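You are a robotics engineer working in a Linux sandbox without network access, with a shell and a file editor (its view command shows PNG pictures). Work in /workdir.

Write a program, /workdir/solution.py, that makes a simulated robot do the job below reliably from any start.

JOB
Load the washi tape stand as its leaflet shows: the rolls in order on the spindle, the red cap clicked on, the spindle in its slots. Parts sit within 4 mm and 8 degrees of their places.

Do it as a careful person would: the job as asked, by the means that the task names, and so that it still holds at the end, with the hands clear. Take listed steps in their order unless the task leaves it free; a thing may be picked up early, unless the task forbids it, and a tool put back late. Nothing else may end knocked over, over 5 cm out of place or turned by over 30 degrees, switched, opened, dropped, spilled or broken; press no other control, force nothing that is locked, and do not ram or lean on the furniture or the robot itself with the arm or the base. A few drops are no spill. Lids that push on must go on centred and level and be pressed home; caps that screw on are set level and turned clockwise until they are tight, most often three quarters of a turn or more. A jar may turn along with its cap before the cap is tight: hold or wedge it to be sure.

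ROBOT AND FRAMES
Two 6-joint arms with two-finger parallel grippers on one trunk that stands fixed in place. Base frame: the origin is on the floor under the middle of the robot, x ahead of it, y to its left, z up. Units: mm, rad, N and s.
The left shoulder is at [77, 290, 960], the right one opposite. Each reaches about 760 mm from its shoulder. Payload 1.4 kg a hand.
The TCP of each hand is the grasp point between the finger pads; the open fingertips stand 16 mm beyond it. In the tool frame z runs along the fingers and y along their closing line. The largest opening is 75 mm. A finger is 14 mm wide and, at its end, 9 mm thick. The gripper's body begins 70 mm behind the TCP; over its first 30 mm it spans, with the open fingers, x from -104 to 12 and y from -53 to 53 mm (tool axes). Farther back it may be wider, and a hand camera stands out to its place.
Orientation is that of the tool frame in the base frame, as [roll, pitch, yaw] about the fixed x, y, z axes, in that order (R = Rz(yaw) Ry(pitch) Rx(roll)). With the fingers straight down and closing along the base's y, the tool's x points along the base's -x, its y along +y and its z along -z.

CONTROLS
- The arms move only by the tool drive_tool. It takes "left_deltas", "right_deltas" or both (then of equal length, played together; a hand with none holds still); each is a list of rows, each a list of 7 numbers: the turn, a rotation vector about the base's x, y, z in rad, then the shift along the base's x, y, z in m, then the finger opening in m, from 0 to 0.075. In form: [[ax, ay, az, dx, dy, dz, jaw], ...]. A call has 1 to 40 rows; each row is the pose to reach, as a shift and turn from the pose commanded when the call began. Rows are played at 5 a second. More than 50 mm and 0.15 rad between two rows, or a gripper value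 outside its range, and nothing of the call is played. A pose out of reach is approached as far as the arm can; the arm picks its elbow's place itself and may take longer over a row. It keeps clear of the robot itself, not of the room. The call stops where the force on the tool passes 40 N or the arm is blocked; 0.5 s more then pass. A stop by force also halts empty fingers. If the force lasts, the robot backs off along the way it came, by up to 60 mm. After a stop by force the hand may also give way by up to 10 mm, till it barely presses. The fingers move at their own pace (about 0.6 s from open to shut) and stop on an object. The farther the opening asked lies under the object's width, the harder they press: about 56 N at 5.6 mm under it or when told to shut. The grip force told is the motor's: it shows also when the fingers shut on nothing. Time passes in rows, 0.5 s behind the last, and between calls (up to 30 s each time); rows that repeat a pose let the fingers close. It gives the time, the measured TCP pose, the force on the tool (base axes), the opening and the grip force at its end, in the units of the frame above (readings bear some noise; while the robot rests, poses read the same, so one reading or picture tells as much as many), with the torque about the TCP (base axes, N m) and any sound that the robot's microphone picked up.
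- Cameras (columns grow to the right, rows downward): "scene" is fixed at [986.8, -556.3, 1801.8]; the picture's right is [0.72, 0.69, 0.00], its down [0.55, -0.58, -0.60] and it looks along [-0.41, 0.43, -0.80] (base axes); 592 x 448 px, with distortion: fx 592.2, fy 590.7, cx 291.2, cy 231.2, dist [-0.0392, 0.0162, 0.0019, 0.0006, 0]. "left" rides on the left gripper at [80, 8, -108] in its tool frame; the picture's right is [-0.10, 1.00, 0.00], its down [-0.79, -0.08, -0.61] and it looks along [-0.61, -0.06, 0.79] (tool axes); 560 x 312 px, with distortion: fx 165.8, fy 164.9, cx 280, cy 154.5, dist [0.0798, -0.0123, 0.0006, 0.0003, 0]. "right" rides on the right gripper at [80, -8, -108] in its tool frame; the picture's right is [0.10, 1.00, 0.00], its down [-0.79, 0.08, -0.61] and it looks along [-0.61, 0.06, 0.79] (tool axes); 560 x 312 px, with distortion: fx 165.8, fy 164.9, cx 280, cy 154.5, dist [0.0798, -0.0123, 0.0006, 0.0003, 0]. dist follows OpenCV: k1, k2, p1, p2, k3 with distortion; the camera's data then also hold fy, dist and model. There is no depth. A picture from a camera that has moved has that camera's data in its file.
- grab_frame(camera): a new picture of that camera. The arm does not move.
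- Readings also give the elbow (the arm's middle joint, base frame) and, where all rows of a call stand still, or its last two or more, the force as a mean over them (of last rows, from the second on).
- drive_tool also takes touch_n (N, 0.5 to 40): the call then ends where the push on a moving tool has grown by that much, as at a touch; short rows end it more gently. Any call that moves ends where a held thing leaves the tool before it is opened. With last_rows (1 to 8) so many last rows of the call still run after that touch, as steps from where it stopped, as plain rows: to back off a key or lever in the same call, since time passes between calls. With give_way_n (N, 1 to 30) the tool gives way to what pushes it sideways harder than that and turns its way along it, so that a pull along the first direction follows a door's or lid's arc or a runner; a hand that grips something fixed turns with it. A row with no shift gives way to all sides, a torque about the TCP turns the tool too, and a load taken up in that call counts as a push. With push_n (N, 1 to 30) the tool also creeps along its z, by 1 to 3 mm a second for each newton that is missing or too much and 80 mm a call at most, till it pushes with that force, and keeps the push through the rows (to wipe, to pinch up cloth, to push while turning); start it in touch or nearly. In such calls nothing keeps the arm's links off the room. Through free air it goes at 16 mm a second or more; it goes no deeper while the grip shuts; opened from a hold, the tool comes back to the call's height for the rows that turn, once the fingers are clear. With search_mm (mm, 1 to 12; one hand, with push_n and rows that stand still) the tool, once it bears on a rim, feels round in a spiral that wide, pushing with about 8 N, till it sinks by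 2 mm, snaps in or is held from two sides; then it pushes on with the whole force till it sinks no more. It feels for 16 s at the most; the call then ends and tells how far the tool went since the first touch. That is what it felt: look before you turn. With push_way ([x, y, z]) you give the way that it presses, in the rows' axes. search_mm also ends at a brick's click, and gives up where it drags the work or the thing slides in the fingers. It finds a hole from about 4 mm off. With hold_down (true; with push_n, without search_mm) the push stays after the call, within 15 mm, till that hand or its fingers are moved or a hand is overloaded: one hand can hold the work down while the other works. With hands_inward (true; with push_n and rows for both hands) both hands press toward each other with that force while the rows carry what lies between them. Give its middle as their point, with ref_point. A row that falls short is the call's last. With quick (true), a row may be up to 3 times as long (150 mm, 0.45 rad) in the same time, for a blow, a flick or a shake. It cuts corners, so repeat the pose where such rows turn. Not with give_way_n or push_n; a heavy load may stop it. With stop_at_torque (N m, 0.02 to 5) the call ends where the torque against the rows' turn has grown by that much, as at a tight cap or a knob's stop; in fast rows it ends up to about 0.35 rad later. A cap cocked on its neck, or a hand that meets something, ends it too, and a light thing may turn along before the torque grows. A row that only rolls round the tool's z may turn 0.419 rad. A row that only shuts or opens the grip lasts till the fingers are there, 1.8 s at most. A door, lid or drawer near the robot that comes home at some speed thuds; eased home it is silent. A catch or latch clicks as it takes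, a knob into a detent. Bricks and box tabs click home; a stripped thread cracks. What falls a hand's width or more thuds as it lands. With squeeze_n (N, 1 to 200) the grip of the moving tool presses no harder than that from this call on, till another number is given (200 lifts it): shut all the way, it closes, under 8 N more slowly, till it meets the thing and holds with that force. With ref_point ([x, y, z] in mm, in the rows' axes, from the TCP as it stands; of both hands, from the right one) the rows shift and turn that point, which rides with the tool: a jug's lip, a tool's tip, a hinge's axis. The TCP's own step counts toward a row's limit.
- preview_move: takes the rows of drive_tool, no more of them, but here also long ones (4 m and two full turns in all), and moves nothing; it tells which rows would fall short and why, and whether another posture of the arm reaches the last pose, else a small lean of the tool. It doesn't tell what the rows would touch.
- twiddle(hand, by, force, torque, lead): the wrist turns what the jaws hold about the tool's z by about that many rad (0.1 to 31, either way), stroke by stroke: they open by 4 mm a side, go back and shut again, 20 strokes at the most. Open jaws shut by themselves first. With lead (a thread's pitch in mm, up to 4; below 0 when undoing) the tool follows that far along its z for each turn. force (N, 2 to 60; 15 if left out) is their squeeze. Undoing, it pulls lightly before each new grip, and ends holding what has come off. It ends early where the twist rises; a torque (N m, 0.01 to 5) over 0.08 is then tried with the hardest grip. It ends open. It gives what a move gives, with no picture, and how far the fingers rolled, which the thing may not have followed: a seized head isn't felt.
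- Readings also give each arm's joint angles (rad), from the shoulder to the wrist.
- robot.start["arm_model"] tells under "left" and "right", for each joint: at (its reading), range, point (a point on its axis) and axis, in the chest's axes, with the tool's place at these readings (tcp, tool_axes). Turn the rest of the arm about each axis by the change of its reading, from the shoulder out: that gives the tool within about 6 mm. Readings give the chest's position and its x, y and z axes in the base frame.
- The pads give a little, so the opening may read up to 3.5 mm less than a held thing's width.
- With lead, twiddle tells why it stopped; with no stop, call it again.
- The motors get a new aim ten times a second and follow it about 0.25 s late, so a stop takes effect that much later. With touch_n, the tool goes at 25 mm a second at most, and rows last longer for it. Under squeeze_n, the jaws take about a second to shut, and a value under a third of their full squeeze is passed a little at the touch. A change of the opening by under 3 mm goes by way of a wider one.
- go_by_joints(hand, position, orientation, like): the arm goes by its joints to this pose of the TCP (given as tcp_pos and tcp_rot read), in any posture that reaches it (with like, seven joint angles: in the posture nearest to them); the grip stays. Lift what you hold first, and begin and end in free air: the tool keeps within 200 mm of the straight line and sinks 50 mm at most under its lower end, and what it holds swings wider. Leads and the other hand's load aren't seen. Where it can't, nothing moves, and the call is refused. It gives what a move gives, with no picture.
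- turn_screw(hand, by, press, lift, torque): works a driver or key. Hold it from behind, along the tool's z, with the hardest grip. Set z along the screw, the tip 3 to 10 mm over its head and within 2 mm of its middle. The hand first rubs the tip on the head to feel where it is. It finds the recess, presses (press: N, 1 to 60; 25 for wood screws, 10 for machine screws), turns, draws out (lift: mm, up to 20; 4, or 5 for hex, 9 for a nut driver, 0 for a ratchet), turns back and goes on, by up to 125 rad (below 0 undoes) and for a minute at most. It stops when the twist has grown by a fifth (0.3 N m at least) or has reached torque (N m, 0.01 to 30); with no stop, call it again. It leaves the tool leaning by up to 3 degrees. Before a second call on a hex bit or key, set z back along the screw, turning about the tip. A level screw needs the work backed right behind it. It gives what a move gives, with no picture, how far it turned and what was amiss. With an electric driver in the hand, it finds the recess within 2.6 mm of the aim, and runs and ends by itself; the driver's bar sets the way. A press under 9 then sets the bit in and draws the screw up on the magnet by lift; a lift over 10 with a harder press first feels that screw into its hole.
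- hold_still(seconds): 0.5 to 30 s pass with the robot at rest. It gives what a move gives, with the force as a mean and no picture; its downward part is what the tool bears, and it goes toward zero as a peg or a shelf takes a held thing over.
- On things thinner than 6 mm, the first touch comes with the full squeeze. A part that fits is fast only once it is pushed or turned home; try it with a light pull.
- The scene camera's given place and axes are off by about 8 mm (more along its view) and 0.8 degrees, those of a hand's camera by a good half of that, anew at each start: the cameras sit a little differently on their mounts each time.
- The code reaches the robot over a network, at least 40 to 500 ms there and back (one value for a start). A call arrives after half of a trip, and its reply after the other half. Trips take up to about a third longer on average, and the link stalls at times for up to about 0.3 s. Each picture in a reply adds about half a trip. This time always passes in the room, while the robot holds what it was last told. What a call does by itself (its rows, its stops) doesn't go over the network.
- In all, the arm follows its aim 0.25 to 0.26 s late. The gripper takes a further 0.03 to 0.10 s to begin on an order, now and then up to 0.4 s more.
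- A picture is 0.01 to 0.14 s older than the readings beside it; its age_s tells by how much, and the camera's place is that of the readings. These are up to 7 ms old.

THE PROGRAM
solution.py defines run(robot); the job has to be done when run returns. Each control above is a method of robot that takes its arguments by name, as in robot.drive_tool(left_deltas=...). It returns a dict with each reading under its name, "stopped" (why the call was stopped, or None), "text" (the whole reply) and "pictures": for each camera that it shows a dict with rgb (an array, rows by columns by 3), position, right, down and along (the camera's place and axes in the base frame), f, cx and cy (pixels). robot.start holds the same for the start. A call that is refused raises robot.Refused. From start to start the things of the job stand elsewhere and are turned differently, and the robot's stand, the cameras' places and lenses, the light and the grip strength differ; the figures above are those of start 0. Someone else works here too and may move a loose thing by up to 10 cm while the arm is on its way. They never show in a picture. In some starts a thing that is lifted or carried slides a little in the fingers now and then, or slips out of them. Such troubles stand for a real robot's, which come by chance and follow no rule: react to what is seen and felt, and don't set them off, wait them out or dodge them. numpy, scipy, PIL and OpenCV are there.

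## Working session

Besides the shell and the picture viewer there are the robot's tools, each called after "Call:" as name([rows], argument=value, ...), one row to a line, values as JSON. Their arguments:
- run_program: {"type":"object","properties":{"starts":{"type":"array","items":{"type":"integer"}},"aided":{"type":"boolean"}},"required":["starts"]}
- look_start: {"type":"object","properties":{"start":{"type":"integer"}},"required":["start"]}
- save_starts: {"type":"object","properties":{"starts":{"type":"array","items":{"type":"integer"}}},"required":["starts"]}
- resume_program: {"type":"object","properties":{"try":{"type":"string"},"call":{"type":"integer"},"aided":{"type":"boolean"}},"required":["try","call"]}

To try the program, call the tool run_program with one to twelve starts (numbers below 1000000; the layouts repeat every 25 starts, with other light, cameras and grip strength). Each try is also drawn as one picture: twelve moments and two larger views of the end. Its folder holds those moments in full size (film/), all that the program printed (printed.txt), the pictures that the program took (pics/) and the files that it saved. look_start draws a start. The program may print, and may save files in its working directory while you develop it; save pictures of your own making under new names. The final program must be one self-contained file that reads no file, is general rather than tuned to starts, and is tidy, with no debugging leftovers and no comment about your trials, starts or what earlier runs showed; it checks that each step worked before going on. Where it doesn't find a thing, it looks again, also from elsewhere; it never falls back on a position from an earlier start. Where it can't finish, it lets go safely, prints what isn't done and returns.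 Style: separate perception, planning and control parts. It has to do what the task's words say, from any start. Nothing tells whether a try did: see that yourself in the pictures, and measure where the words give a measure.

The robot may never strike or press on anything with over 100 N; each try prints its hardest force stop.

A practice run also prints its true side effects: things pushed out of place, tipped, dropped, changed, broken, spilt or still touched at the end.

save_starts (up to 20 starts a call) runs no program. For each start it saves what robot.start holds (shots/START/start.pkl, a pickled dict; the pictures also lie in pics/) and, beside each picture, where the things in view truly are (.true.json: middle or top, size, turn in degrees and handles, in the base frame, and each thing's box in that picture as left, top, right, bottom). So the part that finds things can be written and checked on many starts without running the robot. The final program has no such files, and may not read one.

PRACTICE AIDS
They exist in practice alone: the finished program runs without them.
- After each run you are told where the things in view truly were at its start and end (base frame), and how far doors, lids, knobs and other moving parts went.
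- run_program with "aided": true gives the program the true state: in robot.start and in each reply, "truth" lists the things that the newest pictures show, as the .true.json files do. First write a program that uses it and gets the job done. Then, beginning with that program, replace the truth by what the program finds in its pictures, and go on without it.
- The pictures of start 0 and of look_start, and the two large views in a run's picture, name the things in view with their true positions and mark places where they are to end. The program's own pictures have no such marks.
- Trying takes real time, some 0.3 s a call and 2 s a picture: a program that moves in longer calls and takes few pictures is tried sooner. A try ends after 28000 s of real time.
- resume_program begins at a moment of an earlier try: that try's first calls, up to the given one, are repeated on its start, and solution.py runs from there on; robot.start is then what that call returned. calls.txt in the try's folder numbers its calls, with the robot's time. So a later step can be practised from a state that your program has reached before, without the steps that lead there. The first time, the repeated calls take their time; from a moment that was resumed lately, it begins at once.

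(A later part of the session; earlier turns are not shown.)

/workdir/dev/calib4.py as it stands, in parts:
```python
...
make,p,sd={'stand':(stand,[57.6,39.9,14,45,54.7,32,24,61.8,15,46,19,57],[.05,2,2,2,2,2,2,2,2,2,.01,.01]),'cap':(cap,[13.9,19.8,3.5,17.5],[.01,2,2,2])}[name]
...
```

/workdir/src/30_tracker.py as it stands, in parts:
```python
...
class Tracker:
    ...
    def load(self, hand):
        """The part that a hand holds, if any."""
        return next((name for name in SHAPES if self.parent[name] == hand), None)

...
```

```bash
cd /workdir/dev && cat > t_learn.py <<'E'
import pickle,numpy as np,itertools,collections
np.set_printoptions(precision=2,suppress=True,linewidth=200)
R=pickle.load(open('/tmp/lag.pkl','rb'))
S=collections.defaultdict(list)
for r in R:
    A=r['A']
    if r['bad'] or len(A)<4 or r['kind'] in('press','jaw','?'): continue
    k=r['kind']
    if k=='glide': k='up' if r['dz']>0 else 'down'
    if k=='down' and (r['dz']>-12 or ('deliver' in r['phase'] and r['dz']>-14)): continue
    lead=A[-2]-A[-1]; d=np.sign(lead)*(abs(lead)>.002)
    if k!='settle':
        steps=np.diff(A[:-2],axis=0)[-3:]
        ok=(steps*d>0).all(axis=0)&((r['q1']-r['q0'])*d>0.012 if k!='travel' else abs(A[-3]-A[max(0,len(A)-10)])>0.03)
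        d=d*ok
    if not d.any(): continue
    J=np.cross(r['axes'],r['tool'][:3,3]-r['pts']).T
    lever=J[2]; w=(r['gf']>10 and r['w']>8)*(1.2 if 'spindle' in r['phase'] else .2)
    lag=(A[-2]-r['q1']-lever*w/np.array([8e4,8e4,8e4,1e4,1e4,1e4]))*1000
    p=r['pts']; ax=r['axes']
    grav=lambda j,pts: sum(m*np.cross(x-p[j],[0,0,-1.])@ax[j] for m,x in pts)
    t=r['tool']; hand=t[:3,3]+t[:3,:3]@[-44,0,-110]
    g=np.array([0,grav(1,[(1,p[2]),(1.2,p[3]),(1,hand)])/1200,grav(2,[(1.2,p[3]),(1,hand)])/600,grav(3,[(1,hand)])/100,grav(4,[(1,hand)])/100,0])
    S[r['run']+r['h']].append(dict(k=k,d=d,lag=lag,J=J,q=r['q1'],g=g,ax=ax))
ALL=[s for v in S.values() for s in v]
def evaluate(make):
    E=collections.defaultdict(list)
    for v in S.values():
        m=make()
        for s in v:
            e=(m.predict(s)-s['lag'])*abs(s['d']); c=s['J']@e/1000
            if s['q'][2]>.8: E[s['k']].append((np.hypot(*c[:2]),abs(c[2])))
            m.update(s)
    return ' '.join(f"{k}: lat {np.median(np.array(E[k])[:,0]):.2f}/{np.percentile(np.array(E[k])[:,0],90):.2f} z {np.median(np.array(E[k])[:,1]):.1f}/{np.percentile(np.array(E[k])[:,1],90):.1f}" for k in('settle','down','up'))
class Now:
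    F=np.array([7,22,19,19,13,12.]); S0=np.zeros(6)
    def __init__(s,a=.35,b=.3,kinds=('settle','down'),gain=0): s.f=s.F.copy(); s.s=s.S0.copy(); s.a,s.b,s.kinds,s.gain=a,b,kinds,gain
    def scale(s,x): return 1+s.gain*np.array([0,1,0,0,0,0])*(1.6-x['q'][2])
    def predict(s,x): return s.s+x['d']*s.f*s.scale(x)
    def update(s,x):
        if x['k'] not in s.kinds: return
        e=np.clip(x['lag']-s.predict(x),-20,20); s.s+=s.a*e*abs(x['d']); s.f=np.clip(s.f+s.b*e*x['d'],.3*s.F,2.5*s.F)
class New(Now):
    F=np.array([8,25,16,21,15,14.]); S0=np.array([0,-3,-4,0,0,0.])
if __name__=='__main__':
  print('now',evaluate(Now))
  for a,b,kinds,gain in [(0,0,(),0),(0,0,(),.27),(.35,.3,('settle','down'),.27),(.2,.15,('settle','down'),.27),(.1,.1,('settle','down'),.27),(.2,.15,('settle','down','up'),.27),(.2,.15,('settle','down','up','travel'),.27),(.3,.1,('settle','down','up','travel'),.27),(.12,.08,('settle','down','up','travel'),.27)]:
    print(a,b,len(kinds),gain,evaluate(lambda:New(a,b,kinds,gain)))
  for j in range(6):
    X=np.array([[1,s['d'][j],s['g'][j],s['d'][j]*abs(s['g'][j]),s['d'][j]*(s['k']=='settle')] for s in ALL if s['d'][j] and s['q'][2]>.9]); y=np.array([s['lag'][j] for s in ALL if s['d'][j] and s['q'][2]>.9])
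    c=np.linalg.lstsq(X,y,rcond=None)[0]; print(j,c,'res',(y-X@c).std().round(1),'g',np.percentile(X[:,2],[5,50,95]))
E
python3 t_learn.py
```

```text
now settle: lat 1.22/3.35 z 1.2/4.2 down: lat 0.71/2.23 z 0.8/3.0 up: lat 1.12/2.92 z 3.0/6.6
0 0 0 0 settle: lat 1.41/3.02 z 1.4/4.3 down: lat 1.13/2.45 z 1.5/4.2 up: lat 1.04/2.52 z 1.5/3.9
0 0 0 0.27 settle: lat 1.27/2.83 z 0.9/3.3 down: lat 0.93/2.19 z 1.1/3.1 up: lat 0.92/2.21 z 1.0/2.9
0.35 0.3 2 0.27 settle: lat 1.14/3.09 z 0.9/3.8 down: lat 0.68/2.23 z 0.8/3.0 up: lat 0.99/2.49 z 1.1/3.2
0.2 0.15 2 0.27 settle: lat 1.12/2.76 z 0.9/3.4 down: lat 0.66/2.16 z 0.8/3.2 up: lat 0.94/2.27 z 1.0/3.0
0.1 0.1 2 0.27 settle: lat 1.10/2.64 z 0.9/3.4 down: lat 0.66/2.10 z 0.8/3.2 up: lat 0.93/2.21 z 1.0/3.0
0.2 0.15 3 0.27 settle: lat 1.13/2.78 z 0.9/3.4 down: lat 0.67/2.16 z 0.8/3.2 up: lat 0.99/2.47 z 1.1/3.0
0.2 0.15 4 0.27 settle: lat 1.11/2.74 z 0.9/3.5 down: lat 0.67/2.15 z 0.8/3.1 up: lat 1.05/2.68 z 1.3/3.5
0.3 0.1 4 0.27 settle: lat 1.12/2.77 z 0.9/3.5 down: lat 0.67/2.14 z 0.8/3.1 up: lat 1.05/2.76 z 1.2/3.6
0.12 0.08 4 0.27 settle: lat 1.09/2.65 z 0.9/3.4 down: lat 0.64/2.08 z 0.8/3.2 up: lat 1.02/2.39 z 1.1/3.1
0 [-0.51  7.95  0.    0.    1.08] res 2.3 g [0. 0. 0.]
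1 [-0.11  9.01 -2.24 18.52 -0.78] res 4.2 g [0.25 0.91 1.1 ]
2 [-0.14  6.55 -3.11 11.76 -2.03] res 6.2 g [0.71 0.93 1.02]
3 [-0.07 15.3   0.38 11.48 -0.98] res 6.1 g [-0.01  0.48  0.96]
4 [  0.11  13.02 -17.61   3.36   2.48] res 4.1 g [-0.21  0.01  0.19]
5 [-0.66 13.81  0.    0.    1.06] res 3.4 g [0. 0. 0.]
```

```bash
cd /workdir && ls && wc -l src/*.py && cat src/00_geometry.py src/10_models.py
```

```text
build.sh
dev
pics
runs
shots
solution.py
src
src_bak1
src_bak2
src_bak3
src_bak4
src_bak5
src_bak6
start0
   218 src/00_geometry.py
   218 src/10_models.py
   329 src/20_vision.py
   508 src/30_tracker.py
   478 src/40_planning.py
   178 src/50_control.py
   388 src/60_job.py
  2317 total
"""Load the washi tape stand: four rolls and the cap on the spindle, the spindle in the slots.

Parts of this file: geometry, perception, planning, control, the job.
Lengths are in mm and angles in rad. A pose is a 4 x 4 matrix; a twist is a shift
followed by a rotation vector, both in the axes of the pose that it changes.
"""
import contextlib
import copy
import itertools

import cv2
import numpy as np
from scipy.spatial import ConvexHull
from scipy.spatial.transform import Rotation

# ======================================================================================
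# Geometry
# ======================================================================================

X, Y, UP = np.eye(3)
TABLE_Z = 730.0
DEG = np.pi / 180


def unit(v):
    return v / np.maximum(np.linalg.norm(v, axis=-1, keepdims=True), 1e-12)


def skew(v):
    return np.array([[0, -v[2], v[1]], [v[2], 0, -v[0]], [-v[1], v[0], 0]])


def turn(rotvec):
    return cv2.Rodrigues(np.array(rotvec, float))[0]


def turns(axis, angles):
    """A stack of rotations about one axis."""
    cross, angles = skew(axis), np.asarray(angles, float)[..., None, None]
    return np.eye(3) + np.sin(angles) * cross + (1 - np.cos(angles)) * cross @ cross


def rotvec_of(rotation):
    flat = Rotation.from_matrix(rotation.reshape(-1, 3, 3)).as_rotvec()
    return flat.reshape(rotation.shape[:-1])


def rigid(position=(0, 0, 0), rotation=np.eye(3)):
    stack = np.broadcast_shapes(np.shape(position)[:-1], np.shape(rotation)[:-2])
    pose = np.zeros(stack + (4, 4))
    pose[..., :3, :3], pose[..., :3, 3], pose[..., 3, 3] = rotation, position, 1
    return pose


def inverse(pose):
    back = pose[..., :3, :3].swapaxes(-1, -2)
    return rigid(-(back @ pose[..., :3, 3:])[..., 0], back)


def carry(pose, points):
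    """A point, or a list of points, moved by a pose or by each of a stack of poses."""
    points = np.asarray(points, float)
    origin = pose[..., :3, 3] if points.ndim == 1 else pose[..., None, :3, 3]
    return points @ pose[..., :3, :3].swapaxes(-1, -2) + origin


def nudge(pose, twist):
    return pose @ rigid(twist[:3], turn(twist[3:]))


def twist_between(a, b):
    step = inverse(a) @ b
    return np.r_[step[:3, 3], rotvec_of(step[:3, :3])]


def adjoint(pose):
    rotation = pose[:3, :3]
    return np.block([[rotation, skew(pose[:3, 3]) @ rotation], [np.zeros((3, 3)), rotation]])


def shifted(pose, shift):
    return rigid(pose[..., :3, 3] + shift, pose[..., :3, :3])


def on_table(x, y, yaw=0.0):
    return rigid((x, y, TABLE_Z), turn(yaw * UP))


def swing(a, b):
    """The smallest rotation that takes direction a to direction b."""
    axis = np.cross(a, b)
    if np.linalg.norm(axis) < 1e-9:
        axis = 1e-9 * np.cross(a, np.eye(3)[np.abs(a).argmin()])
    return turn(unit(axis) * np.arctan2(np.linalg.norm(axis), a @ b))


def angle_between(a, b):
    return np.arccos(np.clip(unit(a) @ unit(b), -1, 1))


def box_corners(xs, ys, zs):
    return np.array(list(itertools.product(xs, ys, zs)), float)


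def ring(radius, z, count):
    angles = np.arange(count) * 2 * np.pi / count
    return np.column_stack([radius * np.cos(angles), radius * np.sin(angles), np.full(count, z)])


class Convex:
    """The convex hull of some corners."""

    def __init__(self, corners):
        self.corners = np.array(corners, float)
        self.hull = ConvexHull(self.corners)
        planes = self.hull.equations
        self.planes = planes[np.unique(planes.round(4), axis=0, return_index=True)[1]]

    def crossing(self, origin, rays):
        """How far along each ray it enters and leaves; it misses where that is out of order."""
        slope = self.planes[:, :3] @ rays.T
        slope[np.abs(slope) < 1e-9] = 1e-9
        reach = -(self.planes[:, :3] @ origin + self.planes[:, 3])[:, None] / slope
        return (np.where(slope < 0, reach, 0).max(axis=0),
                np.where(slope > 0, reach, np.inf).min(axis=0))

    def distance(self, points):
        """A lower bound of each point's distance; negative inside."""
        return (points @ self.planes[:, :3].T + self.planes[:, 3]).max(axis=-1)

    def skin(self, spacing):
        """Points that cover the surface."""
        points = []
        for triangle in self.corners[self.hull.simplices]:
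            n = int(np.ceil(np.linalg.norm(triangle - triangle[[1, 2, 0]], axis=1).max() / spacing))
            shares = [(i, j, n - i - j) for i in range(n + 1) for j in range(n + 1 - i)]
            points.append(np.array(shares) @ triangle / n)
        points = np.vstack([self.corners] + points)
        keep = np.unique((points / (0.8 * spacing)).round(), axis=0, return_index=True)[1]
        return points[np.union1d(keep, np.arange(len(self.corners)))]


class Shape:
    """Convex pieces, each with an optional cut-out, and the edges that can form an outline."""

    def __init__(self, pieces, lines=(), barrels=(), hollow=False):
        self.pieces = pieces
        self.barrels = barrels
        self.hollow = hollow
        self.corners = np.vstack([solid.corners for solid, _ in pieces])
        self.middle = (self.corners.min(axis=0) + self.corners.max(axis=0)) / 2
        self.radius = np.linalg.norm(self.corners - self.middle, axis=1).max()
        self.lines = [self._sample(line) for line in lines]

    @staticmethod
    def _sample(line, spacing=2.5):
        """Points along a polyline, and the piece of line that each stands for."""
        points, steps = [], []
        for a, b in zip(line[:-1], line[1:]):
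            n = max(1, round(np.linalg.norm(b - a) / spacing))
            points.append(a + (np.arange(n)[:, None] + 0.5) / n * (b - a))
            steps.append(np.tile((b - a) / n, (n, 1)))
        return np.vstack(points), np.vstack(steps)

    def edges(self, eye):
        """The sampled edges, with the flanks of round parts as they are seen from eye."""
        samples = list(self.lines)
        for radius, low, high in self.barrels:
            opening = np.arccos(min(1.0, radius / max(np.hypot(eye[0], eye[1]), 1e-6)))
            for angle in np.arctan2(eye[1], eye[0]) + np.array([-opening, opening]):
                x, y = radius * np.cos(angle), radius * np.sin(angle)
                samples.append(self._sample(np.array([[x, y, low], [x, y, high]])))
        return np.vstack([s[0] for s in samples]), np.vstack([s[1] for s in samples])

    def trace(self, origin, rays):
        """The depth along each ray, and whether it meets the shape's own colour there."""
        depth = np.full(len(rays), np.inf)
        coloured = np.zeros(len(rays), bool)
        for solid, cut in self.pieces:
            near, far = solid.crossing(origin, rays)
            through = np.zeros(len(rays), bool)
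            if cut is not None:
                cut_near, cut_far = cut.crossing(origin, rays)
                through = (cut_near <= near) & (near < cut_far)
                near = np.where(through, cut_far, near)
            first = (near < far) & (near < depth)
            depth[first] = near[first]
            coloured[first] = ~(through & self.hollow)[first]
        return depth, coloured

    def distance(self, points):
        return np.min([solid.distance(points) for solid, _ in self.pieces], axis=0)


def closed(points):
    return np.vstack([points, points[:1]])


def turned_shape(steps, bore=None):
    """A round part about its z axis, from steps of (radius, low, high, chamfer at the top)."""
    pieces, lines, barrels = [], [], []
    cut = None
    if bore:
        top = steps[-1][2]
        cut = Convex(np.vstack([ring(bore, -1, 24), ring(bore, top + 1, 24)]))
        lines += [closed(ring(bore, z, 40)) for z in (0, top)]
    for radius, low, high, chamfer in steps:
        rims = [(radius, low), (radius, high - chamfer)]
        if chamfer:
            rims.append((radius - chamfer, high))
        pieces.append((Convex(np.vstack([ring(r, z, 24) for r, z in rims])), cut))
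        lines += [closed(ring(r, z, 48)) for r, z in rims]
        barrels.append((radius, low, high - chamfer))
    return Shape(pieces, lines, barrels, hollow=bool(bore))


def solid_shape(*corner_sets):
    return Shape([(Convex(corners), None) for corners in corner_sets])


# ======================================================================================
# Models: the kit and the robot
# ======================================================================================

LEAFLET_ORDER = ("yellow", "teal", "pink", "blue")
STACK = (*LEAFLET_ORDER, "cap")
ROLL_RADIUS = {"yellow": 23.75, "teal": 25.75, "pink": 22.85, "blue": 24.9}
ROLL_HEIGHT = {"yellow": 14.8, "teal": 24.8, "pink": 14.8, "blue": 19.7}
CORE_RADIUS = 17.15
JOURNAL_RADIUS, FLANGE_RADIUS, PEG_RADIUS = 14.0, 20.0, 6.8
FLANGE_TOP, BARREL_TOP, PEG_TOP = 17.0, 94.5, 107.0
CAP_FLANGE, CAP_HEIGHT = 4.0, 18.0
LOADED_LENGTH = BARREL_TOP + CAP_HEIGHT
END_PLAY = 2.6
SLOT_RADIUS, SLOT_CENTRE, STAND_TOP = 15.0, 46.0, 61.8


def stand_shape():
    """A base and two slotted uprights; the slots' axis is the x axis."""
    length, width, base = 57.6, 39.9, 14.0
    rim = np.array([(length, width), (-length, width), (-length, -width), (length, -width)])
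    pieces = [(Convex(box_corners((-length, length), (-width, width), (0, base))), None)]
    lines = [closed(np.column_stack([rim, np.full(4, z)])) for z in (0, base)]
    lines += [np.array([(x, y, 0), (x, y, base)]) for x, y in rim]
    slot = [(SLOT_RADIUS * np.cos(a), SLOT_CENTRE - SLOT_RADIUS * np.sin(a))
            for a in np.linspace(0, np.pi, 13)]
    horn = [(32, base), (24, STAND_TOP), (19, STAND_TOP), (SLOT_RADIUS, 57)]
    face = horn + slot + [(-y, z) for y, z in horn[::-1]]
    notch = slot + [(y, STAND_TOP + 1) for y in (-SLOT_RADIUS, SLOT_RADIUS)]

    def slab(profile, xs):
        return np.array([(x, y, z) for x in xs for y, z in profile], float)

    for side in (-1, 1):
        xs = (45.0 * side, 54.7 * side)
        pieces.append((Convex(slab(face, xs)), Convex(slab(notch, (44 * side, 56 * side)))))
        lines += [slab(face, [x]) for x in xs] + [slab([face[i]], xs) for i in (1, -2)]
    return Shape(pieces, lines)


SHAPES = {
    "stand": stand_shape(),
    "spindle": turned_shape([(JOURNAL_RADIUS, 0, 14, 0), (FLANGE_RADIUS, 14, FLANGE_TOP, 0),
                             (JOURNAL_RADIUS, FLANGE_TOP, BARREL_TOP, 2),
                             (PEG_RADIUS, BARREL_TOP, PEG_TOP, 1.7)]),
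    "cap": turned_shape([(FLANGE_RADIUS, 0, CAP_FLANGE, 0),
                         (JOURNAL_RADIUS, CAP_FLANGE, CAP_HEIGHT, 0)]),
    **{name: turned_shape([(ROLL_RADIUS[name], 0, ROLL_HEIGHT[name], 0)], bore=CORE_RADIUS)
       for name in LEAFLET_ORDER},
}


def seat_height(name):
    """Where a part's underside belongs on the spindle."""
    if name == "cap":
        return BARREL_TOP
    return FLANGE_TOP + sum(ROLL_HEIGHT[n] + 0.2 for n in LEAFLET_ORDER[:LEAFLET_ORDER.index(name)])


def on_side(height, sag):
    return rigid(height * UP, turn((np.pi / 2 + sag * DEG) * Y))


def upside_down(name):
    """The pose of a roll or the cap that is turned over where it stands."""
    return rigid(2 * SHAPES[name].middle[2] * UP, turn(np.pi * X))


# The two ways round that the spindle can lie in the stand.
SLOT_POSES = [rigid(rotation=turn(heading * UP))
              @ shifted(on_side(SLOT_CENTRE - SLOT_RADIUS + JOURNAL_RADIUS, 0), -LOADED_LENGTH / 2 * X)
              for heading in (0, np.pi)]

# How each part can rest on the table, the usual way first, and at how many headings to try it.
RESTS = {
    "stand": [(np.eye(4), np.arange(0, 180, 20))],
    "spindle": [(np.eye(4), [0]), (on_side(21.3, 4.5), np.arange(0, 360, 20))],
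    "cap": [(np.eye(4), [0]), (upside_down("cap"), [0]), (on_side(19.7, 23), np.arange(0, 360, 30))],
    **{name: [(np.eye(4), [0]), (on_side(ROLL_RADIUS[name], 0), np.arange(0, 180, 20))]
       for name in LEAFLET_ORDER},
}

HANDS = ("left", "right")
FULL_OPENING = 75.0
PAD = np.array([1.0, 0.0, 10.0])
FINGERTIP = np.array([0.0, 0.0, 16.0])
FINGER_SECTIONS = np.array([
    # z, x from, x to, y inside, y outside
    [16, -5.1, 5.3, 0.0, 2.5],
    [9, -11.0, 6.4, -0.2, 3.1],
    [0, -18.8, 6.2, -0.1, 4.7],
    [-15, -32.4, 7.4, 0.8, 6.8],
    [-35, -50.1, 7.1, 2.0, 15.6],
    [-52, -72.2, 7.5, 3.6, 22.2],
])


def other_hand(hand):
    return HANDS[1 - HANDS.index(hand)]


def finger_sections(side, opening):
    return [box_corners((x0, x1), side * (opening / 2 + np.array([y0, y1])), (z,))
            for z, x0, x1, y0, y1 in FINGER_SECTIONS]


def finger_shape(side, opening):
    sections = finger_sections(side, opening)
    pieces = [(Convex(np.vstack(pair)), None) for pair in zip(sections, sections[1:])]
    ridges = [np.array([section[i] for section in sections[:5]]) for i in range(4)]
    return Shape(pieces, ridges + [closed(sections[0][[0, 1, 3, 2]])])


def finger_bulk(side, opening):
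    """What a finger can touch with: its blade, its tip and its carriage."""
    sections = finger_sections(side, opening)
    ys = side * (opening / 2 + np.array([0, 9, 22]))
    return [np.vstack(sections[:4] + [box_corners((-7, 7), ys[:2], (16, -15))]),
            np.vstack(sections[3:]), box_corners((-92, 8), ys[::2], (-54, -68))]


PALM = box_corners((-104, 12), (-53, 53), (-64, -100))
WRIST = np.vstack([ring(36, z, 10) for z in (-100, -200)]) + (-44, 0, 0)
CAMERA_HOUSING = box_corners((-13, 13), (-13, 13), (-24, 1))
CAMERA_ROD = box_corners((-10, 80), (-12, 12), (-112, -130))
LINK_RADIUS = 48.0


def limb(a, b, radius):
    """Corners of a prism round a link from a to b."""
    along = unit(b - a)
    rim = ring(radius, 0, 6) @ swing(UP, along).T
    return np.vstack([rim + a - 0.7 * radius * along, rim + b + 0.7 * radius * along])


def pose_from_reading(reply, hand):
    rotation = Rotation.from_euler("xyz", reply[hand + "_tcp_rot"]).as_matrix()
    return rigid(reply[hand + "_tcp_pos"], rotation)


class Chain:
    """The kinematics of one arm, from the robot's arm model. Works on stacks of postures.

    The elbow is kept bent: near the straight arm the tool can't be steered finely."""

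    LEAST_ELBOW_BEND = 0.46

    def __init__(self, start, hand):
        model = start["arm_model"][hand]
        chest = rigid(start["chest position"], np.array(start["chest axes"]).T)
        limits = np.array(model["range"])
        moving = limits[:, 1] > limits[:, 0]
        self.hand, self.moving = hand, moving
        self.low, self.high = limits[moving].T
        self.low[2] = self.LEAST_ELBOW_BEND
        self.rest = np.array(model["at"])[moving]
        self.points = carry(chest, np.array(model["point"])[moving])
        self.axes = unit(np.array(model["axis"])[moving] @ chest[:3, :3].T)
        axes = Rotation.from_matrix(np.array(model["tool_axes"]).T).as_matrix()
        self.rest_tool = chest @ rigid(model["tcp"], axes)
        self.base = self.points[0]

    def layout(self, joints):
        """The tool's pose, and a point on each joint's axis with that axis."""
        change = np.asarray(joints) - self.rest
        motion = np.tile(np.eye(4), change.shape[:-1] + (1, 1))
        points, axes = [], []
        for i, (point, axis) in enumerate(zip(self.points, self.axes)):
            points.append(carry(motion, point))
            axes.append(motion[..., :3, :3] @ axis)
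            rotation = turns(axis, change[..., i])
            motion = motion @ rigid(point - rotation @ point, rotation)
        return motion @ self.rest_tool, np.stack(points, axis=-2), np.stack(axes, axis=-2)

    def tool(self, joints):
        return self.layout(joints)[0]

    def tool_and_jacobian(self, joints):
        """The tool's pose, and its shift and turn in base axes for each joint's turn."""
        tool, points, axes = self.layout(joints)
        shifts = np.cross(axes, tool[..., None, :3, 3] - points)
        return tool, np.concatenate([shifts, axes], axis=-1).swapaxes(-1, -2)

    def read(self, reply):
        """The posture that the readings of a reply tell."""
        angles = np.array(reply[self.hand + "_joint angles"])[self.moving]
        return self.solve(pose_from_reading(reply, self.hand), angles)[0]

    def facing(self, positions):
        """An elbow-up posture, hand down, that faces each position."""
        sight, rest = positions - self.base, self.points[3] - self.base
        heading = np.arctan2(sight[..., 1], sight[..., 0]) - np.arctan2(rest[1], rest[0])
        joints = np.tile([0, 0.6, 1.5, 0.6, np.pi / 2, 0], heading.shape + (1,))
        joints[..., 0] = self.rest[0] + heading * self.axes[0, 2]
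        return joints

    def solve(self, poses, seed=None, margin=0.0):
        """The postures that come nearest to these poses, and whether they reach them."""
        if seed is None:
            seed = self.facing(poses[..., :3, 3] - 150 * poses[..., :3, 2])
        joints = np.array(np.broadcast_to(seed, poses.shape[:-2] + (6,)))
        scale = np.array([1, 1, 1, 200, 200, 200])
        for _ in range(24):
            tool, jacobian = self.tool_and_jacobian(joints)
            twist = rotvec_of(poses[..., :3, :3] @ tool[..., :3, :3].swapaxes(-1, -2))
            miss = np.concatenate([poses[..., :3, 3] - tool[..., :3, 3], twist], axis=-1) * scale
            size = np.linalg.norm(miss, axis=-1)
            if size.max() < 0.005:
                break
            jacobian = jacobian * scale[:, None]
            across = jacobian.swapaxes(-1, -2)
            damping = (1 + 20 * size)[..., None, None] * np.eye(6)
            step = np.linalg.solve(across @ jacobian + damping, across @ miss[..., None])[..., 0]
            step /= np.maximum(1, np.abs(step).max(axis=-1, keepdims=True) / 0.5)
            joints = np.clip(joints + step, self.low + margin, self.high - margin)
        return joints, size < 0.2
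```

```bash
cd /workdir && cat src/40_planning.py
```

```text
# ======================================================================================
# Planning
# ======================================================================================

DOWN = np.diag([-1.0, 1.0, -1.0])
LET_GO = 13.0
STEEPEST_FALL = 55.0
BULKS = {**SHAPES, "stand": solid_shape(SHAPES["stand"].corners)}
SPINS = rigid(rotation=turns(UP, np.arange(0, 360, 10) * DEG))


class Grip:
    """A way to hold a round part: the tool's pose on it, and how wide it is between the pads."""

    def __init__(self, tool, width, cost=0.0, opening=None):
        self.tool, self.width, self.cost = tool, width, cost
        self.opening = min(FULL_OPENING, width + 24) if opening is None else opening
        self.tilt = np.arctan2(-tool[2, 0], -tool[2, 2]) / DEG
        self.spin_costs = np.zeros(len(SPINS))


def grip_at(tilt, height, width, cost=0.0):
    """The pads at this height; the fingers lean off the axis with the camera toward the foot."""
    rotation = turn(-tilt * DEG * Y) @ DOWN
    return Grip(rigid(height * UP - rotation @ PAD, rotation), width, cost)


def low_grip(tilt, floor, width):
    """The grip whose fingertips end at this height on the part."""
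    sine, cosine = np.sin(tilt * DEG), np.cos(tilt * DEG)
    height = floor + (FINGERTIP[2] - PAD[2]) * cosine + 7 * abs(sine) - PAD[0] * sine
    return grip_at(tilt, height, width, ((tilt - 15) / 30) ** 2)


def hook(tilt, roll, height):
    """Shut fingertips that dip this far into a roll's core and bear on its near rim."""
    rotation = turn(-tilt * DEG * Y) @ DOWN @ turn(roll * DEG * UP)
    tip = (-CORE_RADIUS / 4, 0, height)
    return Grip(rigid(tip - rotation @ FINGERTIP, rotation), 0, (roll / 90) ** 2 / 2, opening=0)


def grips_for(members, upright=True):
    """The grips worth trying on a part; members are the part and those that ride on it."""
    name, barrel = members[0], 2 * JOURNAL_RADIUS
    if "cap" in members[1:]:
        bands = [("teal", 0.5, 0.3), ("teal", 0.72, 0.0), ("blue", 0.45, 1.0)]
        return [grip_at(tilt, seat_height(roll) + share * ROLL_HEIGHT[roll], 2 * ROLL_RADIUS[roll], cost)
                for roll, share, cost in bands
                for tilt in (-90, -60, -52, -46, -40, -35, 20, 35, 50, 56, 62, 90)]
    if name == "spindle":
        bands = [(BARREL_TOP + 8, 2 * PEG_RADIUS, 2.0), (84, barrel, 0.0), (66, barrel, 0.5)]
        return [grip_at(tilt, height, width, cost) for height, width, cost in bands
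                for tilt in ((-40, 10, 30, 50) if upright else (-60, -45, 60, 70, 78))]
    if name == "cap":
        floor, width = CAP_FLANGE + 4, barrel
        across = [grip_at(tilt, CAP_FLANGE + 9, barrel) for tilt in (72, 80, 90, 100, 115, 140)]
        across += [grip_at(tilt, CAP_FLANGE / 2, 2 * FLANGE_RADIUS, 0.5)
                   for tilt in (-165, -140, -125, -100, -70, -60, 80, 92, 115, 140, 150, 165)]
    else:
        floor, width = max(3.0, ROLL_HEIGHT[name] - 17), 2 * ROLL_RADIUS[name]
        across = [grip_at(tilt, ROLL_HEIGHT[name] / 2, width) for tilt in (-55, 62, 75, 90, 102)]
    grips = [low_grip(tilt, floor, width) for tilt in (5, 12, 20, 28, 35, 41, 46, 50, 53)]
    return grips if upright else grips[::2] + across


def slants_for(name, tilt):
    """The slants at which a part that is gripped with this tilt can be set down, with their costs.
    From a slight slant it falls upright when let go. Failing that, it is laid down."""
    slants = {0.0: 0.0}
    if name != "spindle" and not -15 < tilt < 55:
        slants.update({tilt - lean: abs(tilt - lean) / 25 for lean in ((50, 42) if tilt > 0 else (-12, -24))
                       if abs(tilt - lean) < STEEPEST_FALL})
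    if name == "spindle" or abs(tilt) > 55:
        for rest, _ in RESTS[name][1:]:
            slant = angle_between(rest[:3, 2], UP) / DEG
            slants[np.copysign(slant, tilt)] = slant / 12 + 20 * (name == "spindle")
    return slants


def slanted(name, grip):
    """A grip as the table sees it, for each slant at which the part can be set down. A part that
    is laid down should point its top at the robot, from where it can be stood up."""
    shape, grips = SHAPES[name], []
    corners = np.vstack([shape.corners, carry(grip.tool, finger_sections(1, 0)[0])])
    for slant, cost in slants_for(name, grip.tilt).items():
        rotation = turn(slant * DEG * grip.tool[:3, 1])
        middle, lowest = rotation @ shape.middle, (corners @ rotation[2]).min()
        grips.append(Grip(rigid((*-middle[:2], -lowest), rotation) @ grip.tool, grip.width, cost))
        if abs(slant) > STEEPEST_FALL:
            grips[-1].spin_costs = 5 * np.maximum(0, 0.4 + SPINS[:, 0, :3] @ rotation[:, 2])
    return grips


def landings(name):
    """The poses on the spindle where a part may be let go. The first roll may slide the last bit."""
    drops = {"cap": [0], LEAFLET_ORDER[0]: [2, 10, 18]}.get(name, [2])
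    return rigid((seat_height(name) + np.array(drops))[:, None] * UP)


def lead_in(name):
    """How far a part is lowered onto its seat."""
    return PEG_TOP + 15 - seat_height(name)


def unwieldiness(name, grip):
    """What it costs to fit a part with this grip: a slanted hand gives way as it presses."""
    if name != "cap":
        return 0.0
    return np.inf if abs(grip.tilt) > 44 else (max(0.0, grip.tilt - 20) / 10) ** 2


def shortfall(gap, least, ample):
    """A cost that is zero for an ample gap, grows as it narrows, and is infinite below the least."""
    return np.where(gap < least, np.inf, 3 * np.clip((ample - gap) / (ample - least), 0, 1) ** 2)


def least(costs):
    """The index of the smallest cost."""
    return np.unravel_index(costs.argmin(), costs.shape)


class Move:
    """What a hand is to do next with a part: "pick" it, "drag" it, "set down" or "deliver" it.

    tool is where the hand goes for that, part is the part's pose there, and pull is how far it
    is dragged. cost covers all the moves up to the delivery."""

    def __init__(self, action=None, cost=np.inf, hand=None, grip=None, tool=None, part=None, pull=None):
        self.action, self.cost, self.hand = action, cost, hand
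        self.grip, self.tool, self.part, self.pull = grip, tool, part, pull

    def __lt__(self, other):
        return self.cost < other.cost


class Planner:
    """Chooses postures and ways that the arms can reach without touching what they shouldn't."""

    GOOD_ENOUGH, DETOUR, LAST_RESORT = 4.0, 2.0, 6.0
    DRAGS = np.arange(9.0, 55, 9)

    def __init__(self, tracker, ground):
        self.tracker, self.ground, self.chains = tracker, ground, tracker.chains
        self.failures = {hand: [] for hand in HANDS}
        self.first_places = [tracker.pose(name)[:3, 3] for name in tracker.parts()]
        self.finger_skins = {side: np.vstack([Convex(c).skin(8) for c in finger_bulk(side, 0)[:2]])
                             for side in (-1, 1)}
        self.carriage_skins = {side: Convex(finger_bulk(side, 0)[2]).skin(11) for side in (-1, 1)}
        self.body_skins = {}
        for hand in HANDS:
            housing = carry(tracker.given_mounts[hand], CAMERA_HOUSING)
            self.body_skins[hand] = np.vstack([Convex(PALM).skin(10), Convex(WRIST).skin(20),
                                               Convex(CAMERA_ROD).skin(14), Convex(housing).skin(12)])
        self.part_skins = {name: np.vstack([solid.skin(10) for solid, _ in shape.pieces])
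                           for name, shape in SHAPES.items()}

    # ---- clearances

    def obstacles(self, leave_out=(), shapes=SHAPES):
        """The parts that no hand holds, as (shape, pose) pairs."""
        return [(shapes[name], self.tracker.pose(name)) for name in self.tracker.parts()
                if name not in leave_out and self.tracker.holder(name) is None]

    @staticmethod
    def gaps(points, obstacles):
        """For each set of points in a stack, its least distance from the obstacles, up to 60."""
        gaps = np.full(points.shape[:-1], 60.0)
        for shape, pose in obstacles:
            near = np.sum((points - carry(pose, shape.middle)) ** 2, axis=-1) < (shape.radius + 30) ** 2
            if near.any():
                gaps[near] = np.minimum(gaps[near], shape.distance(carry(inverse(pose), points[near])))
        return gaps.min(axis=-1)

    def skeleton(self, hand, joints):
        """Points along the middle of the arm, from the elbow to the fingertips and the camera."""
        tool, points, _ = self.chains[hand].layout(joints)
        ends = carry(tool, [(-44, 0, -167), (-44, 0, -70), (0, 0, 0), (80, 0, -108)])
        links = [points[..., i, :] * share + points[..., i + 1, :] * (1 - share)
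                 for i in (1, 2) for share in (0, 0.25, 0.5, 0.75)]
        return np.concatenate([np.stack(links, axis=-2), ends], axis=-2)

    def clearances(self, hand, joints, openings, finger_obstacles, body_obstacles):
        """For a stack of postures: the gap round the fingers at all these openings, that round
        the rest of the hand, and how deep the arm may be in foreign things."""
        tools = self.chains[hand].tool(joints)
        fingers, carriages = (np.vstack([skins[side] + side * opening / 2 * Y
                                         for side in (-1, 1) for opening in set(openings)])
                              for skins in (self.finger_skins, self.carriage_skins))
        fingers = carry(tools, fingers)
        body = carry(tools, np.vstack([self.body_skins[hand], carriages]))
        finger_gap = np.minimum(self.gaps(fingers, finger_obstacles),
                                fingers[..., 2].min(axis=-1) - TABLE_Z + 4)
        body_gap = np.minimum(self.gaps(body, body_obstacles), body[..., 2].min(axis=-1) - TABLE_Z)
        skeleton = self.skeleton(hand, joints)
        hull = np.concatenate([fingers[:, ::5], body[:, ::3], skeleton[:, :9] - LINK_RADIUS * UP], axis=1)
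        return finger_gap, body_gap, self.ground.intrusion(hull).max(axis=-1)

    def room_from_robot(self, hand, joints):
        """How far the hand stays outside the zones that the robot guards round its trunk, its
        own shoulder and the other arm when that is parked."""
        skeleton = self.skeleton(hand, joints - self.tracker.errors[hand])
        camera, shoulder = skeleton[:, -1], self.chains[hand].points[1]
        trunk = np.maximum(skeleton[:, 8:, 0] - 195, skeleton[:, 8:, 2] - shoulder[2] + 40).min(axis=1)
        own = np.maximum(np.linalg.norm((camera - self.chains[hand].base)[:, :2], axis=1) - 115,
                         camera[:, 2] - shoulder[2] - 70)
        other = other_hand(hand)
        parked = self.skeleton(other, self.chains[other].solve(self.parking(other))[0])
        apart = np.linalg.norm(skeleton[:, :, None] - parked, axis=-1).min(axis=(1, 2)) - 150
        return np.minimum.reduce([trunk, own, apart / 3])

    # ---- postures

    def reach(self, hand, tools, seed=None):
        """The postures for a stack of tool poses, and a cost for how awkward they are."""
        chain = self.chains[hand]
        joints, reached = chain.solve(tools, seed, margin=0.02)
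        read = joints - self.tracker.errors[hand]
        room = np.minimum(read - chain.low, chain.high - read)
        cost = (shortfall(room, 0.06, np.array([0.3, 0.3, 0.45, 0.25, 0.3, 0.25])).sum(axis=-1) / 2
                + 0.25 * ((joints[..., 4] - np.pi / 2) ** 2 + joints[..., 5] ** 2))
        return joints, np.where(reached, cost, np.inf)

    def rate(self, hand, tools, rises, openings, finger_obstacles, body_obstacles):
        """What it costs to bring the tool down onto each of these poses from so far above."""
        costs, stand = np.full(len(tools), np.inf), self.obstacles(("spindle", *STACK), BULKS)
        lowest = carry(tools, np.vstack([PALM, [(80, 0, -108)]]))[..., 2].min(axis=-1)
        wrists = carry(tools, (-44, 0, -167)) - self.chains[hand].points[1]
        index = np.flatnonzero((lowest > TABLE_Z) & (np.linalg.norm(wrists, axis=-1) < 640))
        if len(index):
            joints, cost = self.reach(hand, tools[index])
            above = shifted(tools[index], rises[index, None] * UP)
            cost = (cost + self.reach(hand, above, joints)[1]) / 2
            index, joints, cost = (a[np.isfinite(cost)] for a in (index, joints, cost))
        if len(index):
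            fingers, body, intrusion = self.clearances(hand, joints, openings,
                                                       finger_obstacles, body_obstacles)
            hemmed_in = self.gaps(carry(tools[index], self.body_skins[hand][::3]), stand) < 4
            costs[index] = (cost + shortfall(fingers, 0.5, 8) + shortfall(body, 4, 18) + 2 * hemmed_in
                            + shortfall(self.room_from_robot(hand, joints), 0, 25)
                            + 1.5 * (intrusion > 0) + intrusion / 8)
        for failed in self.failures[hand]:
            near = np.linalg.norm(carry(tools, PALM[[0, -1]]) - carry(failed, PALM[[0, -1]]), axis=-1)
            costs += 2.5 * np.clip(1.5 - near.max(axis=-1) / 50, 0, 1)
        return costs

    def members_at(self, name, pose):
        """A part and its riders as (shape, pose) pairs, with the part at this pose."""
        return [(SHAPES[member], pose @ self.tracker.pose(member, name))
                for member in self.tracker.group(name)]

    def gone_before(self, name):
        """The loose parts that will have left the table when it is this part's turn."""
        earlier = STACK[:STACK.index(name)] if name in STACK else ()
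        return [part for part in earlier if self.tracker.parent[part] is None]

    def headroom(self, name, pose, tools):
        """How far the tool must rise from these poses for its fingertips to clear a part."""
        top = max(carry(at, shape.corners)[:, 2].max() for shape, at in self.members_at(name, pose))
        return np.maximum(25, top + 28 - tools[..., 2, 3])

    def holds(self, name, poses, grips, wanted=True, rise=0.0, openings=None):
        """By hand, grip and pose of a part: the least cost of holding it so, and the tool's pose.
        wanted tells by hand and grip which ones to work out."""
        costs = np.full((len(HANDS), len(grips), len(poses)), np.inf)
        tools = np.zeros(costs.shape + (4, 4))
        members = self.tracker.group(name)
        others = self.obstacles(members + self.gone_before(name))
        openings = openings or [max(grip.opening for grip in grips)]
        between_rolls = len(members) > 1 and "cap" not in members
        if between_rolls:
            openings = [2 * JOURNAL_RADIUS, max(openings)]
        for h, row in enumerate(np.broadcast_to(wanted, costs.shape[:2])):
            chosen = np.flatnonzero(row)
            for p, pose in enumerate(poses if len(chosen) else ()):
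                options = np.concatenate([pose @ SPINS @ grips[g].tool for g in chosen])
                rises = np.maximum(rise, self.headroom(name, pose, options))
                own = self.members_at(name, pose)
                rated = self.rate(HANDS[h], options, rises, openings, others + own[1:] * between_rolls,
                                  others + own).reshape(len(chosen), -1)
                rated += [grips[g].spin_costs for g in chosen]
                costs[h, chosen, p] = rated.min(axis=1)
                tools[h, chosen, p] = options[rated.argmin(axis=1) + len(SPINS) * np.arange(len(chosen))]
        return costs, tools

    # ---- moves

    def releases(self, name, goals, grips, wanted, rise=0.0):
        """Like holds, for poses where the part is let go."""
        widths = [grip.width for grip in grips]
        return self.holds(name, goals, grips, wanted, rise, [min(widths), max(widths) + LET_GO])

    def set_downs(self, name, spots, grips, wanted):
        """Like releases, for the best slant of the part with each grip."""
        options = [(g, option) for g, grip in enumerate(grips) for option in slanted(name, grip)]
        owners, options = np.array([g for g, _ in options]), [option for _, option in options]
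        costs, tools = self.releases(name, spots, options, np.array(wanted)[:, owners])
        costs += np.array([[option.cost] for option in options])
        best = np.stack([np.where(owners[:, None] == g, costs, np.inf).argmin(axis=1)
                         for g in range(len(grips))], axis=1)
        return (np.where(owners[best] == np.arange(len(grips))[:, None],
                         np.take_along_axis(costs, best, axis=1), np.inf),
                np.take_along_axis(tools, best[..., None, None], axis=1))

    def deliveries(self, name, goals, grips, wanted, rise):
        costs, tools = self.releases(name, goals, grips, wanted, rise)
        return costs + np.array([[unwieldiness(name, grip)] for grip in grips]), tools

    def room_at(self, name, places):
        """The gap that a part would have round it at these places on the table. The map is
        coarse: a place that it marks as taken counts as cramped."""
        rim = ring(SHAPES[name].corners[:, 0].max(), 8, 12)
        points = np.asarray(places)[..., None, :] + rim
        gaps = self.gaps(points, self.obstacles(self.tracker.group(name)))
        return np.minimum(gaps, np.where(self.ground.intrusion(points).max(axis=-1) > 0, 3, np.inf))

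    def spots(self, name):
        """Roomy places among those where the kit stood, where a part can be set down."""
        pairs = itertools.combinations_with_replacement(self.first_places, 2)
        places = np.array([(*(a + b)[:2] / 2, TABLE_Z) for a, b in pairs])
        merit = np.minimum(self.room_at(name, places), 45) - np.abs(places[:, 0] - 430) / 10
        spots = []
        for place in places[np.argsort(-merit)]:
            if self.room_at(name, place) > 15 and all(np.linalg.norm(place - s) > 50 for s in spots):
                spots.append(place)
        return [rigid(place) for place in spots[:6]]

    def loading_cost(self, name, pose):
        """What it would cost to fit this part, and at last the cap, on a spindle at this pose."""
        return max(self.deliveries(part, pose @ landings(part), grips_for([part]), True,
                                   lead_in(part))[0].min() for part in {name, "cap"})

    def stopovers(self, name, goals, rise):
        """Places where a part can change hands or grips, and the cost of going on from each."""
        spots, grips = self.spots(name), grips_for(self.tracker.group(name))
        onward = self.deliveries(name, goals, grips, True, rise)[0].min(axis=2, keepdims=True)
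        picks = self.holds(name, spots, grips, np.isfinite(onward[..., 0]))[0]
        costs = picks + onward + np.array([[grip.cost] for grip in grips])
        return spots, costs.min(axis=(0, 1)) + self.DETOUR

    def next_move(self, name, goals, rise=0.0):
        """The next move toward one of a part's goal poses, which it is lowered onto by rise."""
        if self.tracker.holder(name):
            return self._carry_on(name, goals, rise)
        move = self._pick(name, goals, rise)
        if move.cost > self.LAST_RESORT and name in LEAFLET_ORDER and self.tracker.is_upright(name):
            move = min(move, self._drag(name))
        return move

    def _pick(self, name, goals, rise):
        upright, poses = self.tracker.is_upright(name), [self.tracker.pose(name)]
        if name in LEAFLET_ORDER and not upright:
            poses.append(poses[0] @ upside_down(name))
        grips = grips_for(self.tracker.group(name), upright)
        costs, tools = self.holds(name, poses, grips)
        picks, ways_up = costs.min(axis=2) + [grip.cost for grip in grips], costs.argmin(axis=2)
        usable = np.isfinite(picks)
        onward = self.deliveries(name, goals, grips, usable, rise)[0].min(axis=2)
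        if usable.any() and (picks + onward).min() > picks.min() + self.GOOD_ENOUGH:
            spots, later = self.stopovers(name, goals, rise)
            costs = self.set_downs(name, spots, grips, usable)[0] + later
            onward = np.minimum(onward, costs.min(axis=2, initial=np.inf))
        h, g = least(picks + onward)
        return Move("pick", picks[h, g] + onward[h, g], HANDS[h], grips[g], tools[h, g, ways_up[h, g]],
                    poses[0])

    def _drag(self, name):
        """Hook a roll that lies too far off and pull it toward an arm."""
        pose, best = self.tracker.pose(name), Move()
        hooks = [hook(tilt, roll, ROLL_HEIGHT[name] - 4)
                 for tilt in (36, 44, 50, 56, 60) for roll in (-90, -68, -45, 0, 45, 68, 90)]
        costs, tools = self.holds(name, [pose], hooks)
        others = self.obstacles([name])
        for h, g in np.argwhere(np.isfinite(costs[..., 0])):
            tool, hand = tools[h, g, 0], HANDS[h]
            inward = unit((self.chains[hand].base - pose[:3, 3]) * (1, 1, 0))
            for angle in (0, -20, 20, -40, 40):
                way = turn(angle * DEG * UP) @ inward
                pulls = self.DRAGS[:, None] * way
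                along = (self.rate(hand, shifted(tool, pulls), np.full(len(pulls), 25), [0], others, others) / 4
                         + shortfall(self.room_at(name, pose[:3, 3] + pulls), 2, 20))
                along = np.maximum.accumulate(along) + shortfall(self.DRAGS, 25, 70)
                cost = (self.LAST_RESORT + costs[h, g, 0] / 4 + along.min() + hooks[g].cost
                        + 2 * angle_between(-way, tool[:3, 2] * (1, 1, 0)))
                best = min(best, Move("drag", cost, hand, hooks[g], tool, pose, pulls[along.argmin()]))
        return best

    def _carry_on(self, name, goals, rise):
        hand = self.tracker.holder(name)
        grip = Grip(self.tracker.pose(hand, name), self.tracker.openings[hand])
        costs, tools = self.deliveries(name, goals, [grip], [[h == hand] for h in HANDS], rise)
        index = least(costs)
        move = Move("deliver", costs[index], hand, grip, tools[index], goals[index[2]])
        if move.cost > self.GOOD_ENOUGH:
            move = min(move, self.set_down(name, *self.stopovers(name, goals, rise)))
        return move

    def set_down(self, name, spots, later=0.0):
        """The best of these spots for a held part, given what it costs to go on from each."""
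        hand = self.tracker.holder(name)
        grip = Grip(self.tracker.pose(hand, name), self.tracker.openings[hand])
        if not spots:
            return Move()
        costs, tools = self.set_downs(name, spots, [grip], [[h == hand] for h in HANDS])
        index = least(costs + later)
        return Move("set down", (costs + later)[index], hand, grip, tools[index],
                    tools[index] @ inverse(grip.tool))

    def parking(self, hand):
        """A tool pose high up near the arm's shoulder, with the camera toward the work."""
        base = self.chains[hand].base
        inward = -np.sign(base[1]) * 35 * DEG
        return rigid((base[0] + 180, 1.05 * base[1], TABLE_Z + 285),
                     turn(inward * UP) @ turn(-8 * DEG * Y) @ DOWN)

    def clear_height(self, hand):
        """The height at which the tool, with its load, is above the parts round it."""
        tracker, tool = self.tracker, self.tracker.pose(hand)
        hanging = [tool[2, 3] - carry(tracker.pose(name), SHAPES[name].corners)[:, 2].min()
                   for name in tracker.parts() if tracker.holder(name) == hand]
        tops = [carry(pose, shape.corners)[:, 2].max() for shape, pose in self.obstacles()
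                if np.linalg.norm((pose - tool)[:2, 3]) < shape.radius + 45]
        return max(tops + [TABLE_Z + 40]) + max(hanging + [FINGERTIP[2]]) + 20

    def lookouts(self):
        """Hands and tool poses from which their cameras see the table from several sides."""
        for hand in HANDS:
            yield hand, self.parking(hand)
        for (ahead, aside), hand in itertools.product(((400, 0), (430, 300), (490, 130)), HANDS):
            base = self.chains[hand].base
            place = np.array([ahead, np.sign(base[1]) * aside, TABLE_Z + 200])
            tool = rigid(place, turn(np.arctan2(*(place - base)[1::-1]) * UP) @ turn(-20 * DEG * Y) @ DOWN)
            if self.rate(hand, tool[None], np.zeros(1), [FULL_OPENING], [], [])[0] < 1.5:
                yield hand, tool

    # ---- ways

    def way(self, hand, goal, opening):
        """Postures that lead from where the arm is to a tool pose, over what stands between."""
        chain, start = self.chains[hand], self.tracker.true_joints(hand)
        end = chain.solve(goal, margin=0.02)[0]
        if np.linalg.norm(carry(chain.tool(end), PALM) - carry(goal, PALM), axis=1).max() > 20:
            return None
        obstacles, options = self.obstacles(shapes=BULKS), []
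        load = [carry(self.tracker.pose(name, hand), self.part_skins[name])
                for name in self.tracker.parts() if self.tracker.holder(name) == hand]
        ends = chain.tool(np.array([start, end]))
        for height in (0, 70, 110, 150, 190, 240, 300):
            rises = np.maximum(0, TABLE_Z + height - ends[:, 2, 3])
            over = chain.solve(shifted(ends, rises[:, None] * UP), np.array([start, end]), 0.08)[0]
            corners = [start] + [q for q, rise in zip(over, rises) if rise > 0] + [end]
            path = np.vstack([np.linspace(a, b, 2 + int(np.abs(a - b).max() / 0.04))
                              for a, b in zip(corners, corners[1:])])
            fingers, body, intrusion = self.clearances(hand, path, [opening], obstacles, obstacles)
            gaps = np.minimum(fingers, body)
            if load:
                points = carry(chain.tool(path), np.vstack(load))
                gaps = np.minimum.reduce([gaps, self.gaps(points, obstacles),
                                          points[..., 2].min(axis=-1) - TABLE_Z])
                intrusion = np.maximum(intrusion, self.ground.intrusion(points - 15 * UP).max(axis=-1))
            tools = chain.tool(path)[:, :3, 3]
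            wanted = np.minimum.reduce([np.full(len(path), 22.0)] + [
                gaps[i] + 0.4 * np.linalg.norm(tools - tools[i], axis=1) - 2 for i in (0, -1)])
            room = self.room_from_robot(hand, path)
            fault = (np.maximum(0, wanted - gaps).max()
                     + np.maximum(0, min(10, room[0], room[-1]) - room).max() / 2
                     + np.maximum(0, intrusion - max(intrusion[0], intrusion[-1])).max() / 5)
            options.append((fault + height / 200, np.array(corners)))
            if fault == 0:
                break
        return min(options, key=lambda option: option[0])[1]


def aligned(tool, part, goal):
    """The tool's pose after the least move that lays a held part's axis onto the goal's."""
    rotation = swing(part[:3, 2], goal[:3, 2])
    return rigid(goal[:3, 3] + rotation @ (tool[:3, 3] - part[:3, 3]), rotation @ tool[:3, :3])
```

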